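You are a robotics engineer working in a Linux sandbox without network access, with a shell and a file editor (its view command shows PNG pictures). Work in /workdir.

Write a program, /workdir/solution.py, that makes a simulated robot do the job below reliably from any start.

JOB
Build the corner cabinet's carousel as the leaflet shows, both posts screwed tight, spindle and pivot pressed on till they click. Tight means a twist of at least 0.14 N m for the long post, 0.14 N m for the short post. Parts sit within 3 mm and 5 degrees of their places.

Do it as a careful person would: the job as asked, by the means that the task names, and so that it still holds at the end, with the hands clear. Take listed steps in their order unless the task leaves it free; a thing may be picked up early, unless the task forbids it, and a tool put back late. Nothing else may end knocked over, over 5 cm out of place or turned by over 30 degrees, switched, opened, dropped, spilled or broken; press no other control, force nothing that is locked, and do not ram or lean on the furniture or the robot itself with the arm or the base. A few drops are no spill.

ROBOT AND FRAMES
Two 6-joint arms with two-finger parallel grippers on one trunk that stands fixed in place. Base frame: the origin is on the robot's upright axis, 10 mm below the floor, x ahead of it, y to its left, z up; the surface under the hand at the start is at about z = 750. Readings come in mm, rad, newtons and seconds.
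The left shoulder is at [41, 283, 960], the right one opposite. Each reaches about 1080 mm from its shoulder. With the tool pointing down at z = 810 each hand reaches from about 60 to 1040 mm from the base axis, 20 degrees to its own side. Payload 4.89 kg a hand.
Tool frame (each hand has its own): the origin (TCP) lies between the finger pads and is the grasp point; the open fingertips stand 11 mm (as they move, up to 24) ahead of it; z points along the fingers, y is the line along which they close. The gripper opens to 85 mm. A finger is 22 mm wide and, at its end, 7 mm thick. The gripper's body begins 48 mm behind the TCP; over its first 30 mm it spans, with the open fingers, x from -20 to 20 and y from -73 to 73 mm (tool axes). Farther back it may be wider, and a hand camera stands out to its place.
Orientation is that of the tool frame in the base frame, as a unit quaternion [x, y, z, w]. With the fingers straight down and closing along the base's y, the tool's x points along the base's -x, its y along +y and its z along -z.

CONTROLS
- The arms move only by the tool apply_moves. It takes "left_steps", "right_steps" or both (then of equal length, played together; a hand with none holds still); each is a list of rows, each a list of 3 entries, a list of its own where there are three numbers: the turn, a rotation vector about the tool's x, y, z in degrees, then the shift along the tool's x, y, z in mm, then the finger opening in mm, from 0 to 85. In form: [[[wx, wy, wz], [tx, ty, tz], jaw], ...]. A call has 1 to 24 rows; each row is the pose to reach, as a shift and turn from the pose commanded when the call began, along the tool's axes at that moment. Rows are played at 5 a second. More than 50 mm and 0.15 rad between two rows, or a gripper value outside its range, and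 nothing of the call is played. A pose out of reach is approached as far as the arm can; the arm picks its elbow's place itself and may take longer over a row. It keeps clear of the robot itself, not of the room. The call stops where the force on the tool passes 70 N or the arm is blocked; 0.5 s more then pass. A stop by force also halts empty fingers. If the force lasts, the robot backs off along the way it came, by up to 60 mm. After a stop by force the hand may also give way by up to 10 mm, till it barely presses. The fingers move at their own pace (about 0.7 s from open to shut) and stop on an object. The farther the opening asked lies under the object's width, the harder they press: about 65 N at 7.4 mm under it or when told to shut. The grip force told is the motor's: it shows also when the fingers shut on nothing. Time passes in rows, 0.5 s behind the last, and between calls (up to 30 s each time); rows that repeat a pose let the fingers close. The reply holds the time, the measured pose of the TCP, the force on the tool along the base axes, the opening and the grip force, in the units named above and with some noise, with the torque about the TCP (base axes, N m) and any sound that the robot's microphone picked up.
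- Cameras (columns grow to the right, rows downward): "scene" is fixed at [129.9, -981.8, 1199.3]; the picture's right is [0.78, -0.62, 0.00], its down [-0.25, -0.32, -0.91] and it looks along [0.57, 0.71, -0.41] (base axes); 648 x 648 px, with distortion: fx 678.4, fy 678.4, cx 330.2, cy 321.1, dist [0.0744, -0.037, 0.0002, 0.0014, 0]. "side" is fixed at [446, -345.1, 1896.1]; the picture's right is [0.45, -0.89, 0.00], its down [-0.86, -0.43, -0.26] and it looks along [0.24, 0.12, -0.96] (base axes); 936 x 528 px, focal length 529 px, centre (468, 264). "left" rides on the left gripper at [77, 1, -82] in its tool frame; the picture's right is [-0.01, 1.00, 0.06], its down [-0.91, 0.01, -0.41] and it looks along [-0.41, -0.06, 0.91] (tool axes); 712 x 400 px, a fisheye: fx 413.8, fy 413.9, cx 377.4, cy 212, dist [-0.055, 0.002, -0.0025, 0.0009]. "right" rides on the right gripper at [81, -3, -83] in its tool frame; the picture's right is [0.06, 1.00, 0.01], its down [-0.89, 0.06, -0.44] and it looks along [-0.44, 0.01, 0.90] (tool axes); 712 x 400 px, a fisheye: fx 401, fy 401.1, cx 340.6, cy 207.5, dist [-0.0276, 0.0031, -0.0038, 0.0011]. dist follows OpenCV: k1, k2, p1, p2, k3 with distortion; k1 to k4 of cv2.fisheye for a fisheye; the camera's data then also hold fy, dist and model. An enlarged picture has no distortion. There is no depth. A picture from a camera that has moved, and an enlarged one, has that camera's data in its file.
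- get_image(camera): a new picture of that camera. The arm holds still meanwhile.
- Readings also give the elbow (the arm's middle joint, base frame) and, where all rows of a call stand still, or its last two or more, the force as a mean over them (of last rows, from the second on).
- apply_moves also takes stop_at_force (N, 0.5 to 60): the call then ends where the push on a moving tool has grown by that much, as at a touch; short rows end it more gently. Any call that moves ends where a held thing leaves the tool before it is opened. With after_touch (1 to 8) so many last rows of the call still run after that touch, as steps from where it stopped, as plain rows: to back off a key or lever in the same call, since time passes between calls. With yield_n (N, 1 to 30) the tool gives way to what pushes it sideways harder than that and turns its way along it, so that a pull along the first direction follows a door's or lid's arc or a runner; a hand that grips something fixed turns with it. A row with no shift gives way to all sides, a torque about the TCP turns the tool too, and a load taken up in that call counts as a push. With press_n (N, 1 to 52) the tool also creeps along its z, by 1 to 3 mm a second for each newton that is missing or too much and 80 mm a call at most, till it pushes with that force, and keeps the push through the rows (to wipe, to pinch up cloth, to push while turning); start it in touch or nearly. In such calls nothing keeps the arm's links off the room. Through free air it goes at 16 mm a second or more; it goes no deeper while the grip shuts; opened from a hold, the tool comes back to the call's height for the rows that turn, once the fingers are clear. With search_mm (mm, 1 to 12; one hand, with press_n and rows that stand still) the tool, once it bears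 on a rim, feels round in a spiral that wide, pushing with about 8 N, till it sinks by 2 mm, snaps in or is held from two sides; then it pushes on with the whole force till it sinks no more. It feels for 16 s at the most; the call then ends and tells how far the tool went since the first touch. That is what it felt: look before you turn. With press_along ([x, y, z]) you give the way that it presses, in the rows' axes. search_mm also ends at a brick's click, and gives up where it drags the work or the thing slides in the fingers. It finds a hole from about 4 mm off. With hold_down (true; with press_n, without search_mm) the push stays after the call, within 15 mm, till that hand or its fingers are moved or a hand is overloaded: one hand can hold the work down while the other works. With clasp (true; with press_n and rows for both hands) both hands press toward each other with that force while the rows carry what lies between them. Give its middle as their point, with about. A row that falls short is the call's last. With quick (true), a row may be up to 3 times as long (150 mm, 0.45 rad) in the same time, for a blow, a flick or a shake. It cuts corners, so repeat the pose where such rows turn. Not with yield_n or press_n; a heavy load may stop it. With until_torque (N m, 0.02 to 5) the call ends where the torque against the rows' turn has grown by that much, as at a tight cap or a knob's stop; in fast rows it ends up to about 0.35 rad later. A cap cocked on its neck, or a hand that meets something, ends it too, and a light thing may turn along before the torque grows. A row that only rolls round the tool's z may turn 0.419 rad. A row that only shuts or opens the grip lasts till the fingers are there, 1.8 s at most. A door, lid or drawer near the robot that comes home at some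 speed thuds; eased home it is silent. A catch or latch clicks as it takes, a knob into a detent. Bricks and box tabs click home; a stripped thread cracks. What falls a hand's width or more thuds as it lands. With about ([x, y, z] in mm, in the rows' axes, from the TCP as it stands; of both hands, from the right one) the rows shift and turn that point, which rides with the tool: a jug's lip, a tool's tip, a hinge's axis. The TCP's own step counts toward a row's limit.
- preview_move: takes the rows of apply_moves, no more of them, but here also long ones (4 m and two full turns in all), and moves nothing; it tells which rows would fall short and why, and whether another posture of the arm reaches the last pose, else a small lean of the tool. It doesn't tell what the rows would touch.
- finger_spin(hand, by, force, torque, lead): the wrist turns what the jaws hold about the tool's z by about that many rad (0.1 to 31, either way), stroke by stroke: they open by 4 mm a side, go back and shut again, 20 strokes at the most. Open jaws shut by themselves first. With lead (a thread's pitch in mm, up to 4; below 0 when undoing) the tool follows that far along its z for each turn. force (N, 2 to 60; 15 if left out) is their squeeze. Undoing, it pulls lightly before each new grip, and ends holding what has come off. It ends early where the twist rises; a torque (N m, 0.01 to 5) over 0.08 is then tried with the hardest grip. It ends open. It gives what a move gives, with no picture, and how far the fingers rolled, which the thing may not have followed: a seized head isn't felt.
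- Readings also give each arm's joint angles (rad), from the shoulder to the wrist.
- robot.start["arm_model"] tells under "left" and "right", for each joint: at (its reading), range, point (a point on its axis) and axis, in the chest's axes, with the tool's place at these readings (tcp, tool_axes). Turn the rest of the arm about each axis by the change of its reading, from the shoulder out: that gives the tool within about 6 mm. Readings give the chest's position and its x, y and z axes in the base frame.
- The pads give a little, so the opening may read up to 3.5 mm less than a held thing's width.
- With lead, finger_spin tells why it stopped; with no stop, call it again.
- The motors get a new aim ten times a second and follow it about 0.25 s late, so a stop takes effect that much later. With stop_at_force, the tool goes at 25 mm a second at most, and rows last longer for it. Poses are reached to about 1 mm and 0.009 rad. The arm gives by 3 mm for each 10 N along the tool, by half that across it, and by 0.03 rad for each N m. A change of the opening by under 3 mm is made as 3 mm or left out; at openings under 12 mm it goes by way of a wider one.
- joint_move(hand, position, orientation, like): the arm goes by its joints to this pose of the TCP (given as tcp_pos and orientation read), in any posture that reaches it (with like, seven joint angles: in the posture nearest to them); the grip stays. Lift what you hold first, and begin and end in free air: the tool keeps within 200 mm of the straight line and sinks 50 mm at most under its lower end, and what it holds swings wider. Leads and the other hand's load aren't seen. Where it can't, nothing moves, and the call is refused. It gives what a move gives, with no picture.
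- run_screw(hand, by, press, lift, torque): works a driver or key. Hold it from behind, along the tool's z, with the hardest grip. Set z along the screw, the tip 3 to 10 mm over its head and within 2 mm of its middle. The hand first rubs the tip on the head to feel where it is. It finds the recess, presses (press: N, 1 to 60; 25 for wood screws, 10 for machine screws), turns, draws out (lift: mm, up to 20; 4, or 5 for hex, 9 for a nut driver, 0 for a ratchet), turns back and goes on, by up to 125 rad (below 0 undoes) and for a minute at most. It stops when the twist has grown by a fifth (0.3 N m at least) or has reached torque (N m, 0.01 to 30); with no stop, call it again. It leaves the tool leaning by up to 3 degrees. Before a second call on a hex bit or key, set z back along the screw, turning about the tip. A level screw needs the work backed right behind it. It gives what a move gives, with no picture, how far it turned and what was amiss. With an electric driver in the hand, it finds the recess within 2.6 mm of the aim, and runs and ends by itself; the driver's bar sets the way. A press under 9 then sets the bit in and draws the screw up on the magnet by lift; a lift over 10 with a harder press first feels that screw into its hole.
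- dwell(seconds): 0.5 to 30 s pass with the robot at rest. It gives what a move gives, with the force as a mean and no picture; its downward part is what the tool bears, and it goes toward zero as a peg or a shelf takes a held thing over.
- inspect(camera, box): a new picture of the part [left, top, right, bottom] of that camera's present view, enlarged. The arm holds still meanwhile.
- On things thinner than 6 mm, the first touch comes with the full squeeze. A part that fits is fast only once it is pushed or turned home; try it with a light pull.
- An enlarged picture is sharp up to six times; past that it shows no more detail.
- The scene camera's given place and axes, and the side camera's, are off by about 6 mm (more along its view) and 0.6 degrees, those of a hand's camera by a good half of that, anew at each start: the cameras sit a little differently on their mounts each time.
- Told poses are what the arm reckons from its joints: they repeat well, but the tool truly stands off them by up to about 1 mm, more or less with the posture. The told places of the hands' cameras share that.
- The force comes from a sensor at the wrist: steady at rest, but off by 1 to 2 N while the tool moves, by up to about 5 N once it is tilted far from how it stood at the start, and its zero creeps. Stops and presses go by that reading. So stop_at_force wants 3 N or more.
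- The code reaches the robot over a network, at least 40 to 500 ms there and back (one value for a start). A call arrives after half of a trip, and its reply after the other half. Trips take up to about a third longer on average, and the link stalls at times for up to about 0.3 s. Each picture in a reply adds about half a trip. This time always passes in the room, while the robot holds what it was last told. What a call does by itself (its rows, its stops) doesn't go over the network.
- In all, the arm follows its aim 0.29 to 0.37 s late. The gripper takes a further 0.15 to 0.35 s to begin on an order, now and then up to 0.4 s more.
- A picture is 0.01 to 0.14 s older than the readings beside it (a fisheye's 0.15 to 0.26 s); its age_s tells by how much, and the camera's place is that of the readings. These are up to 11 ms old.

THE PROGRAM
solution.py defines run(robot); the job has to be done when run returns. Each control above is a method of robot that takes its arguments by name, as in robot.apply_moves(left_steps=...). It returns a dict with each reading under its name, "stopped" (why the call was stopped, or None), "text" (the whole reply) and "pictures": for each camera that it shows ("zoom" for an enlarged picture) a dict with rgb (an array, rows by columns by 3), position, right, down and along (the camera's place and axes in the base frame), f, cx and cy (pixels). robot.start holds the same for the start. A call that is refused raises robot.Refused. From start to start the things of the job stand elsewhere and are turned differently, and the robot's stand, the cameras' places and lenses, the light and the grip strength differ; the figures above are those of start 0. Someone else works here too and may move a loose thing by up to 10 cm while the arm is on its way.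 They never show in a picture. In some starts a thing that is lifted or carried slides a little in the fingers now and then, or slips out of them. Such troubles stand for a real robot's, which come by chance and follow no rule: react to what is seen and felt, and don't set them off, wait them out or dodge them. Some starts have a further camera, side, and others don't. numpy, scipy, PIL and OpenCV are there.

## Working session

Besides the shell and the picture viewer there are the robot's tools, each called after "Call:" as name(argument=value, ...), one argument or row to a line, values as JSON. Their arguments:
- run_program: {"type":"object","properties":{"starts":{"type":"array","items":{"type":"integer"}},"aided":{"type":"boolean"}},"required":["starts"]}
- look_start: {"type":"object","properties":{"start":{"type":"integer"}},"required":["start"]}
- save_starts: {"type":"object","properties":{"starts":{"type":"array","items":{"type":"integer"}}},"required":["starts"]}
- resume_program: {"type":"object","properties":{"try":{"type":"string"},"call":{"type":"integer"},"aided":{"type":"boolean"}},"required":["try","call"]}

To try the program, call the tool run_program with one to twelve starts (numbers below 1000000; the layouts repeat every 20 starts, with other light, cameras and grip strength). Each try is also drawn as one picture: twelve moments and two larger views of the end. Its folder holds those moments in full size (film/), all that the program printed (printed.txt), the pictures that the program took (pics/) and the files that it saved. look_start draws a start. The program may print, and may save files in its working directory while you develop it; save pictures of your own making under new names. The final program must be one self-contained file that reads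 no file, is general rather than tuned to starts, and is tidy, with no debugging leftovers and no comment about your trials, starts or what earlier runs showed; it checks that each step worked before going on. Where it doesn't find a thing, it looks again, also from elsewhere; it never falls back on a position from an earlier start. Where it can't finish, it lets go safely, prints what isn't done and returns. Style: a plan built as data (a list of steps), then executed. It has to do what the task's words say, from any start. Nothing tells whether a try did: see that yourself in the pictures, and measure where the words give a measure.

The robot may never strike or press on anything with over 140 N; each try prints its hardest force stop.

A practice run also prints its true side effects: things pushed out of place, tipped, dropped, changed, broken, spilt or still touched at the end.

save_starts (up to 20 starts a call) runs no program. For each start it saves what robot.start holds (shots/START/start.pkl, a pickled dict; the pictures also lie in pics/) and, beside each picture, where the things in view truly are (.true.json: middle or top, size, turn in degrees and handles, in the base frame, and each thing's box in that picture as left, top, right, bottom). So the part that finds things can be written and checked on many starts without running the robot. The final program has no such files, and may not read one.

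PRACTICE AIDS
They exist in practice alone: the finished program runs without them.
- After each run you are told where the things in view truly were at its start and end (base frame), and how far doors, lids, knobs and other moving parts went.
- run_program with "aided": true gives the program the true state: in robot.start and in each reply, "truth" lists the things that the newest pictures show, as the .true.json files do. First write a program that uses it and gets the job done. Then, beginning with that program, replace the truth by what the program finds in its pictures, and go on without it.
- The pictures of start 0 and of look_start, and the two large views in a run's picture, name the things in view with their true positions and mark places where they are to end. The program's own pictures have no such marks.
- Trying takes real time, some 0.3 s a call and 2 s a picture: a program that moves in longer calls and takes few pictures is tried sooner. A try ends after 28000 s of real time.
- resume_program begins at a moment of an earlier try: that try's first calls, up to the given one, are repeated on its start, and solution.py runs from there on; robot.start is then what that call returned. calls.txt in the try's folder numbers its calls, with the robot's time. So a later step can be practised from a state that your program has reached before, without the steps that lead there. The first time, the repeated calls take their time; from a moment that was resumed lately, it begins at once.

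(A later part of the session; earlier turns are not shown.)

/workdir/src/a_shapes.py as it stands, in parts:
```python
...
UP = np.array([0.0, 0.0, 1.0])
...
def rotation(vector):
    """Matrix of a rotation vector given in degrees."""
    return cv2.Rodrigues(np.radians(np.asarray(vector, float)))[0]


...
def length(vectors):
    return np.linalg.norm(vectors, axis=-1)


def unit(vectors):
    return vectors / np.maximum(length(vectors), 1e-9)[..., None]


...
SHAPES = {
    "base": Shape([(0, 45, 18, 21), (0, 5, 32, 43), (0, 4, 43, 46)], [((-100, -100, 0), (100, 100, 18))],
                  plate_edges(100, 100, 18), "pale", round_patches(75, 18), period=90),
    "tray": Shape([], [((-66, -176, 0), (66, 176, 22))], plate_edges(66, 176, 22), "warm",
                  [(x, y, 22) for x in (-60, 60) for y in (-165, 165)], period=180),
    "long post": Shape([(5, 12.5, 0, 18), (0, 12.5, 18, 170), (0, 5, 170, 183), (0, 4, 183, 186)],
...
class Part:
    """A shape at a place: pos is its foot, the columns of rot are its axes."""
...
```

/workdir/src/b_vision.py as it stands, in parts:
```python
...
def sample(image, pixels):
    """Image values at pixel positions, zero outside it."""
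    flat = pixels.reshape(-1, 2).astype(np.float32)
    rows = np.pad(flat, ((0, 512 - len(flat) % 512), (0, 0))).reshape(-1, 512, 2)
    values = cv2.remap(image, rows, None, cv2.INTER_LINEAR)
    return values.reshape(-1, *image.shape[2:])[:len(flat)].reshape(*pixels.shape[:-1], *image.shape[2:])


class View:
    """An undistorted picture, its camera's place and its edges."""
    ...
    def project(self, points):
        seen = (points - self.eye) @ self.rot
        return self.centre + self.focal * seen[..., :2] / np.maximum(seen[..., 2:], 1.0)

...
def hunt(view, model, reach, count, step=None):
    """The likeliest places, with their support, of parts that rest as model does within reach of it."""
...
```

View /workdir/pics/a.png

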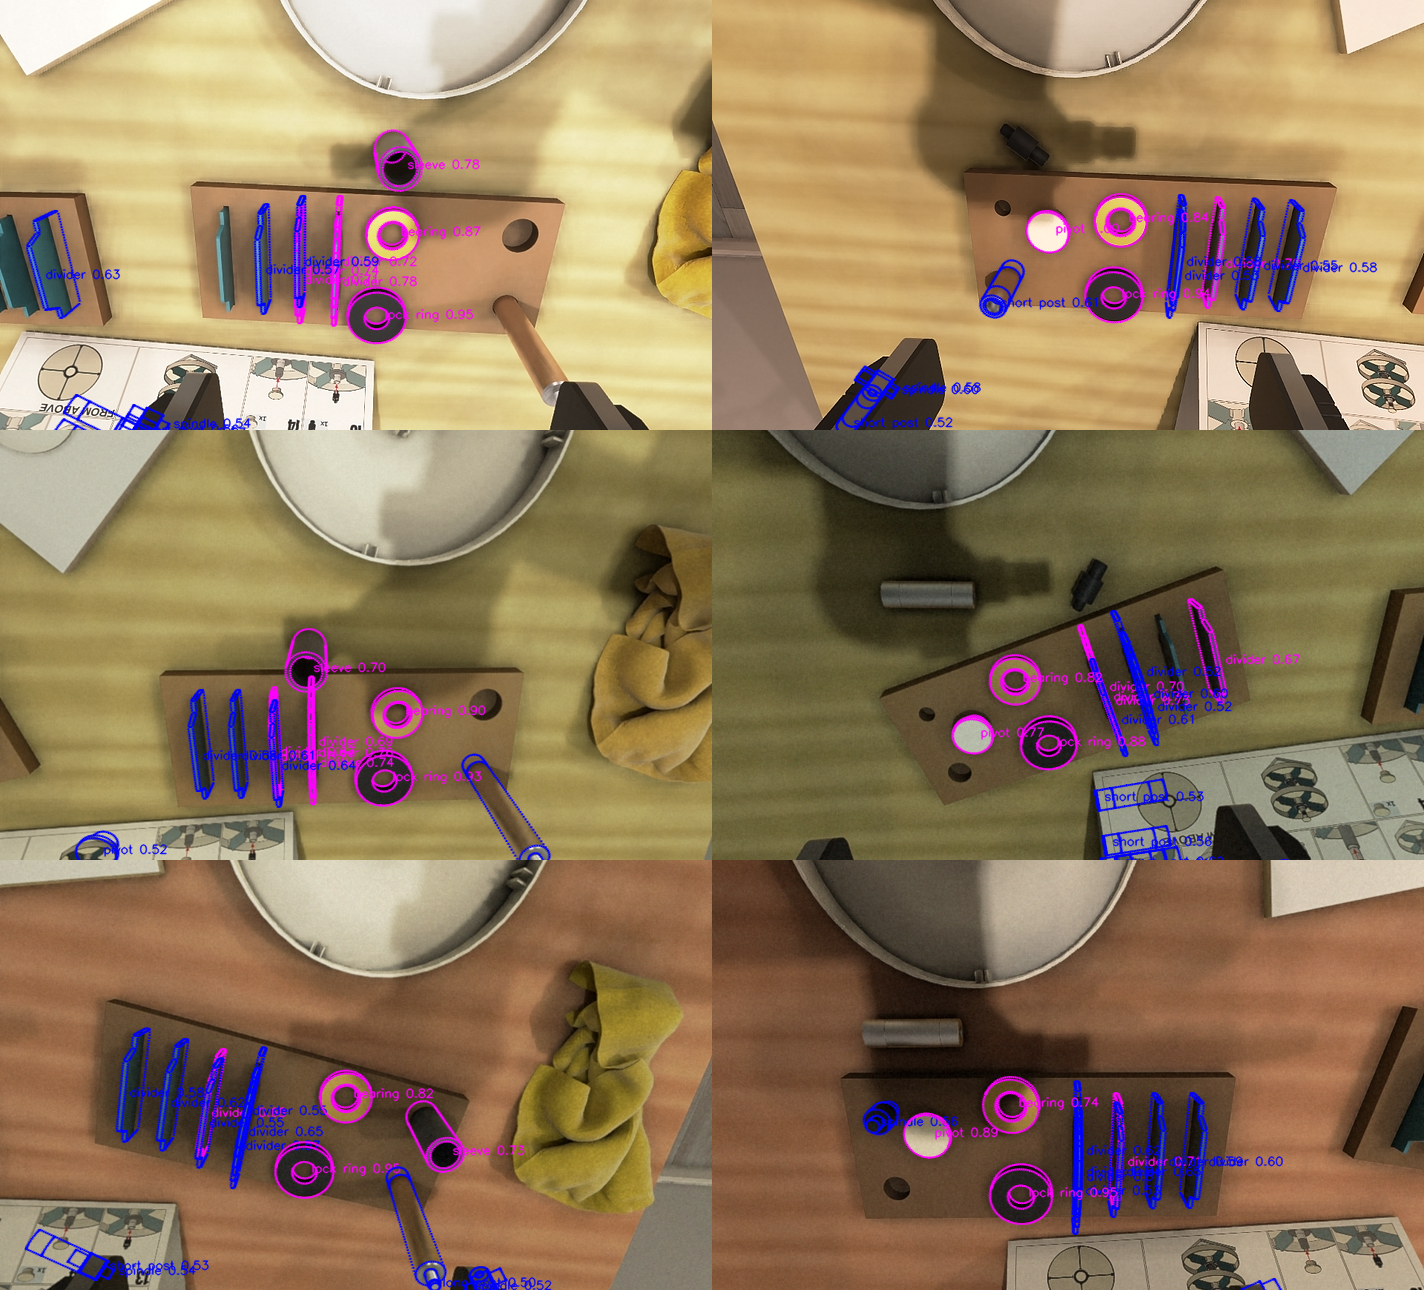

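```bash
cd /workdir; cat > dev/t2.py <<'E'
from t1 import *
def onz(v,uv,z):
    d=v.rot@np.r_[(np.array(uv)-v.centre)/v.focal,1]; return v.eye+d*(z-v.eye[2])/d[2]
def load(st,n):
    d=pickle.load(open(f'runs/006_start{st}/{n}.pkl','rb')); sh=[t for t in d['truth'] if t['name']=='carousel shelf']
    return View(d['pic']),sh[0]['size'][0]/280,sh[0]['foot_top_z'][0],d
if __name__=='__main__':
  for st,n,y0,x0,cs in [(1,'left_tray',0,0,[(191,196),(563,215),(545,337),(207,318)]),(12,'left_tray',430,0,[(161,679),(521,677),(507,796),(177,805)]),(12,'right_tray',430,712,[(881,700),(1225,577),(1249,697),(944,804)]),(18,'right_tray',860,712,[(842,1082),(1233,1084),(1214,1212),(865,1216)])]:
    v,s,z0,_=load(st,n); P=np.array([onz(v,(c[0]-x0,c[1]-y0+130),z0+22*s) for c in cs]); print(st,n,(length(P-np.roll(P,1,0))/s).round(1))
  ims=[]
  for st,uv in [(12,(1088-712,585-300)),(1,(1025-712,145+130)),(12,(927-712,594-300)),(18,(912-712,1032-730))]:
    v,s,z0,_=load(st,'right_tray'); c=onz(v,uv,z0+12*s); v,_,_,d=load(st,'right_trayA')
    p=max((hunt(v,Part(k,SHAPES[k],c,rotation([0,90,0]),s),10,3) or [(0,0)])[0] for k in (['spindle'] if len(ims)<2 else ['short post']))[1]
    e=p.rot[:,2]; n=np.cross(UP,e); X,Y=np.meshgrid(np.arange(-50,50,.125),np.arange(-20,20,.125))
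    im=sample(d['pic']['rgb'],v.project(c+s*(X[...,None]*e+Y[...,None]*n))); im=np.clip(im*2.2,0,255).astype(np.uint8).copy(); im[::80,::4]=255; im[::4,::80]=255; ims.append(im)
  cv2.imwrite('pics/a.png',np.vstack([np.hstack(ims[:2]),np.hstack(ims[2:])])[...,::-1])
  S=pickle.load(open('shots/0/start.pkl','rb'))['pictures']; a,b=View(S['scene']),View(S['side']); c=View(pickle.load(open('runs/002_start0/leaf0.pkl','rb'))['pic'])
  def tri(obs):
    A=np.zeros((3,3));B=np.zeros(3)
    for v,uv in obs:
        d=unit(v.rot@np.r_[(np.array(uv)-v.centre)/v.focal,1]); M=np.eye(3)-np.outer(d,d); A+=M; B+=M@v.eye
    return np.linalg.solve(A,B).round()
  print(tri([(a,(394,123)),(b,(454,5))]),tri([(a,(588,150)),(b,(654,78))]),onz(c,(612,206),753),onz(c,(0,184),753))
E
python3 dev/t2.py
```

```text
1 left_tray [138.8 367.7 139.3 376.2]
12 left_tray [145.9 367.8 143.1 374.7]
12 right_tray [148.9 376.  141.  376. ]
18 right_tray [142.6 366.7 138.9 366.3]
[1117.   32. 1013.] [1142. -385. 1014.] [964.13722128  23.40980122 753.        ] [ 980.46953677 -358.67666685  753.        ]
```

View /workdir/pics/a.png

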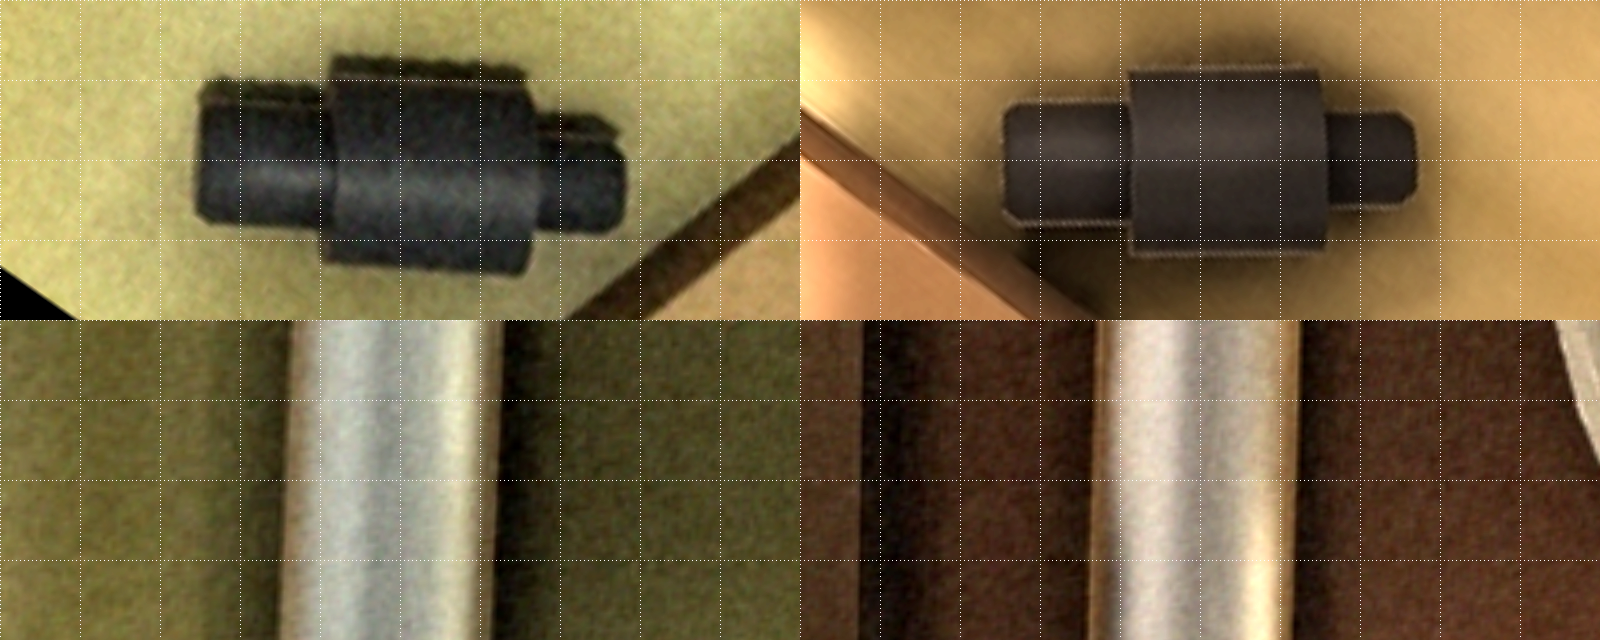

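```bash
cd /workdir && ls && wc src/* && cat src/a_shapes.py
```

```text
dev
mont.py
pics
pm.py
runs
shots
show_truth.py
solution.py
src
start0
  232  1230  9516 src/a_shapes.py
  227  1372 11349 src/b_vision.py
  459  2602 20865 total
"""Build the corner cabinet's carousel.

The hand cameras are calibrated on a shelf, every part is found by fitting its
shape to the edges in their pictures, and the leaflet's steps (PLAN, at the end)
are then carried out and checked one by one.  Lengths are in mm, angles in
degrees and forces in N unless a name says otherwise.
"""
import copy
import itertools
from dataclasses import dataclass, replace

import cv2
import numpy as np
from scipy.spatial.transform import Rotation

UP = np.array([0.0, 0.0, 1.0])


class Trouble(Exception):
    """A step did not work; it may work when tried again."""


# ---------------------------------------------------------------- geometry

def rotation(vector):
    """Matrix of a rotation vector given in degrees."""
    return cv2.Rodrigues(np.radians(np.asarray(vector, float)))[0]


def rotation_vector(matrix):
    return np.degrees(Rotation.from_matrix(matrix).as_rotvec())


def yawed(angle):
    return rotation(UP * angle)


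def heading(vector):
    return float(np.degrees(np.arctan2(vector[1], vector[0])))


def wrap(angle, period=360.0):
    return (angle + period / 2) % period - period / 2


def length(vectors):
    return np.linalg.norm(vectors, axis=-1)


def unit(vectors):
    return vectors / np.maximum(length(vectors), 1e-9)[..., None]


def level_grid(reach, step):
    """Level offsets on a square grid round zero."""
    line = step * np.arange(-round(reach / step), round(reach / step) + 1)
    x, y = np.meshgrid(line, line)
    return np.c_[x.ravel(), y.ravel(), np.zeros(x.size)]


# ------------------------------------------------------------------ shapes

def circle_edge(radius, z):
    """Rows of point and tangent along a level circle."""
    angle = np.linspace(0, 2 * np.pi, int(np.clip(radius * 3.2, 24, 128)), endpoint=False) + 0.02
    cos, sin = np.cos(angle), np.sin(angle)
    return np.c_[radius * cos, radius * sin, np.full_like(cos, z), -sin, cos, 0 * cos]


def line_edge(start, end):
    """Rows of point and tangent along a straight edge."""
    start, end = np.asarray(start, float), np.asarray(end, float)
    count = int(np.clip(length(end - start) / 2.5, 3, 36))
    share = (np.arange(count)[:, None] + 1) / (count + 1)
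    return np.c_[start + share * (end - start), np.tile(unit(end - start), (count, 1))]


def prism_edges(corners, depth):
    """Edges of a polygon drawn out along the vector depth."""
    front = np.asarray(corners, float)
    back = front + depth
    pairs = [*zip(front, back), *zip(front, np.roll(front, 1, 0)), *zip(back, np.roll(back, 1, 0))]
    return [line_edge(a, b) for a, b in pairs if length(a - b) > 1.5]


def plate_edges(x, y, z):
    return prism_edges([(-x, -y, 0), (x, -y, 0), (x, y, 0), (-x, y, 0)], (0, 0, z))


class Shape:
    """A solid at nominal size, z up from its foot.

    tubes are (inner radius, outer radius, z from, z to), boxes (corner, corner),
    edges the visible lines beyond the tubes' own, and patches points at which
    its colour shows from above.
    """

    def __init__(self, tubes=(), boxes=(), edges=(), colour=None, patches=(), period=None):
        self.tubes = tubes
        self.boxes = [np.sort(np.asarray(box, float), axis=0) for box in boxes]
        self.colour = colour
        self.patches = np.asarray(patches, float)
        self.period = period  # turn about z after which it looks the same; None if round
        circles = {(r, z) for tube in tubes for r in tube[:2] for z in tube[2:] if r}
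        self.edges = np.vstack([np.zeros((0, 6)), *edges, *(circle_edge(*c) for c in sorted(circles))])
        corners = np.vstack([self.edges[:, :3], *self.boxes])
        self.height = corners[:, 2].max()
        self.reach = length(corners).max()

    def outline(self, eye):
        """Edges, and the flanks of the round walls as seen from eye."""
        rows = [self.edges]
        for _, radius, low, high in self.tubes:
            if high - low > 6 and length(eye[:2]) > 1.5 * radius:
                spread = np.degrees(np.arccos(radius / length(eye[:2])))
                for side in (-spread, spread):
                    foot = yawed(heading(eye) + side)[:, 0] * radius
                    rows.append(line_edge(foot + UP * low, foot + UP * high))
        return np.vstack(rows)

    def hides(self, points, eye, skin=0.15):
        """Which of the points it hides from eye."""
        ray = eye - points + 1e-9
        hidden = np.zeros(len(points), bool)
        nearest = -(points[:, :2] * ray[:, :2]).sum(1) / (ray[:, :2] ** 2).sum(1)
        for inner, outer, low, high in self.tubes:
            span = (np.array([[low + skin], [high - skin]]) - points[:, 2]) / ray[:, 2]
            first, last = np.clip(np.sort(span, axis=0), 0, 1)
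            stops = np.stack([first, last, np.clip(nearest, first, last)])
            radii = length(points[:, :2] + stops[..., None] * ray[:, :2])
            hidden |= (last > first) & (radii.min(0) < outer - skin) & (radii.max(0) > inner + skin)
        for low, high in self.boxes:
            span = np.sort([(low + skin - points) / ray, (high - skin - points) / ray], axis=0)
            hidden |= np.maximum(span[0].max(1), 0) < np.minimum(span[1].min(1), 1)
        return hidden

    def distance(self, points):
        """Distance of the points from the surface, below zero inside."""
        radius, z = length(points[..., :2]), points[..., 2]
        gaps = [np.stack([np.maximum(radius - outer, (inner or -outer) - radius),
                          np.maximum(z - high, low - z)], -1) for inner, outer, low, high in self.tubes]
        gaps += [np.maximum(low - points, points - high) for low, high in self.boxes]
        return np.min([length(np.maximum(g, 0)) + np.minimum(g.max(-1), 0) for g in gaps], axis=0)


def round_patches(radius, z):
    return [yawed(angle)[:, 0] * radius + UP * z for angle in range(0, 360, 72)]


def shelf_shape():
    """A round tray with four pairs of flared ribs at its hub and four at its rim."""
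    edges, boxes = [], []
    profile = [(2.3, 3), (5.3, 3), (5.3, 28.5), (4.4, 28.5), (2.3, 24.5)]
    for quarter, start, side in itertools.product(range(4), (24, 127), (-1, 1)):
        turn = yawed(90 * quarter)
        edges += prism_edges([turn @ (start, side * y, z) for y, z in profile], turn @ (10, 0, 0))
        boxes.append((turn @ (start, side * 2.3, 3), turn @ (start + 10, side * 5.3, 26)))
    return Shape([(13.1, 24, 3, 40), (137, 140, 0, 34), (13.1, 137.2, 0, 3)], boxes, edges,
                 "pale", round_patches(70, 3), period=90)


def divider_shape():
    half = [(55, 0), (55, 35.5), (42.8, 35.5), (35.2, 54)]
    corners = [(x, -2, z) for x, z in half] + [(-x, -2, z) for x, z in half[::-1]]
    return Shape([], [((-55, -2, 0), (55, 2, 35.5)), ((-39, -2, 35), (39, 2, 44)), ((-35, -2, 35), (35, 2, 54))],
                 prism_edges(corners, (0, 4, 0)), "teal",
                 [(x, 0, 52) for x in (-30, -15, 0, 15, 30)], period=180)


SHAPES = {
    "base": Shape([(0, 45, 18, 21), (0, 5, 32, 43), (0, 4, 43, 46)], [((-100, -100, 0), (100, 100, 18))],
                  plate_edges(100, 100, 18), "pale", round_patches(75, 18), period=90),
    "tray": Shape([], [((-66, -176, 0), (66, 176, 22))], plate_edges(66, 176, 22), "warm",
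                  [(x, y, 22) for x in (-60, 60) for y in (-165, 165)], period=180),
    "long post": Shape([(5, 12.5, 0, 18), (0, 12.5, 18, 170), (0, 5, 170, 183), (0, 4, 183, 186)],
                       colour="steel", patches=round_patches(8.5, 170)),
    "short post": Shape([(5, 12.5, 0, 18), (0, 12.5, 18, 64), (8, 12.5, 64, 84)],
                        edges=[circle_edge(9.6, 84)], colour="steel", patches=round_patches(10, 84)),
    "bearing": Shape([(13.2, 26, 0, 10)], edges=[circle_edge(14.6, 10)],
                     colour="warm", patches=round_patches(20, 10)),
    "lock ring": Shape([(13.2, 31, 0, 12)], colour="dark", patches=round_patches(23, 12)),
    "sleeve": Shape([(13.4, 17, 0, 100)], colour="dark", patches=round_patches(12, 98)),
    "spindle": Shape([(0, 8, 0, 16), (0, 12, 16, 38), (0, 6, 38, 50)],
                     colour="dark", patches=round_patches(7, 34)),
    "pivot": Shape([(6, 14, 0, 17), (0, 21, 17, 22)], colour="pale", patches=round_patches(14, 22)),
    "shelf": shelf_shape(),
    "divider": divider_shape(),
}


@dataclass(eq=False)
class Part:
    """A shape at a place: pos is its foot, the columns of rot are its axes."""
    kind: str
    shape: Shape
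    pos: np.ndarray
    rot: np.ndarray
    scale: float = 1.0

    def world(self, points):
        return self.pos + self.scale * np.asarray(points, float) @ self.rot.T

    def local(self, points):
        return (points - self.pos) @ self.rot / self.scale

    def at(self, z):
        """The point on its axis at nominal height z."""
        return self.world(UP * z)

    @property
    def middle(self):
        return self.at(self.shape.height / 2)

    @property
    def top(self):
        return self.at(self.shape.height)

    @property
    def upright(self):
        return self.rot[2, 2] > 0.9

    def moved(self, shift=(0, 0, 0), turn=(0, 0, 0)):
        """A copy, shifted and turned about its middle."""
        spin = rotation(turn)
        return replace(self, pos=self.middle + shift + spin @ (self.pos - self.middle), rot=spin @ self.rot)

    def distance(self, points):
        return self.scale * self.shape.distance(self.local(points))

    def hides(self, points, eye):
        return self.shape.hides(self.local(points), self.local(eye))
```

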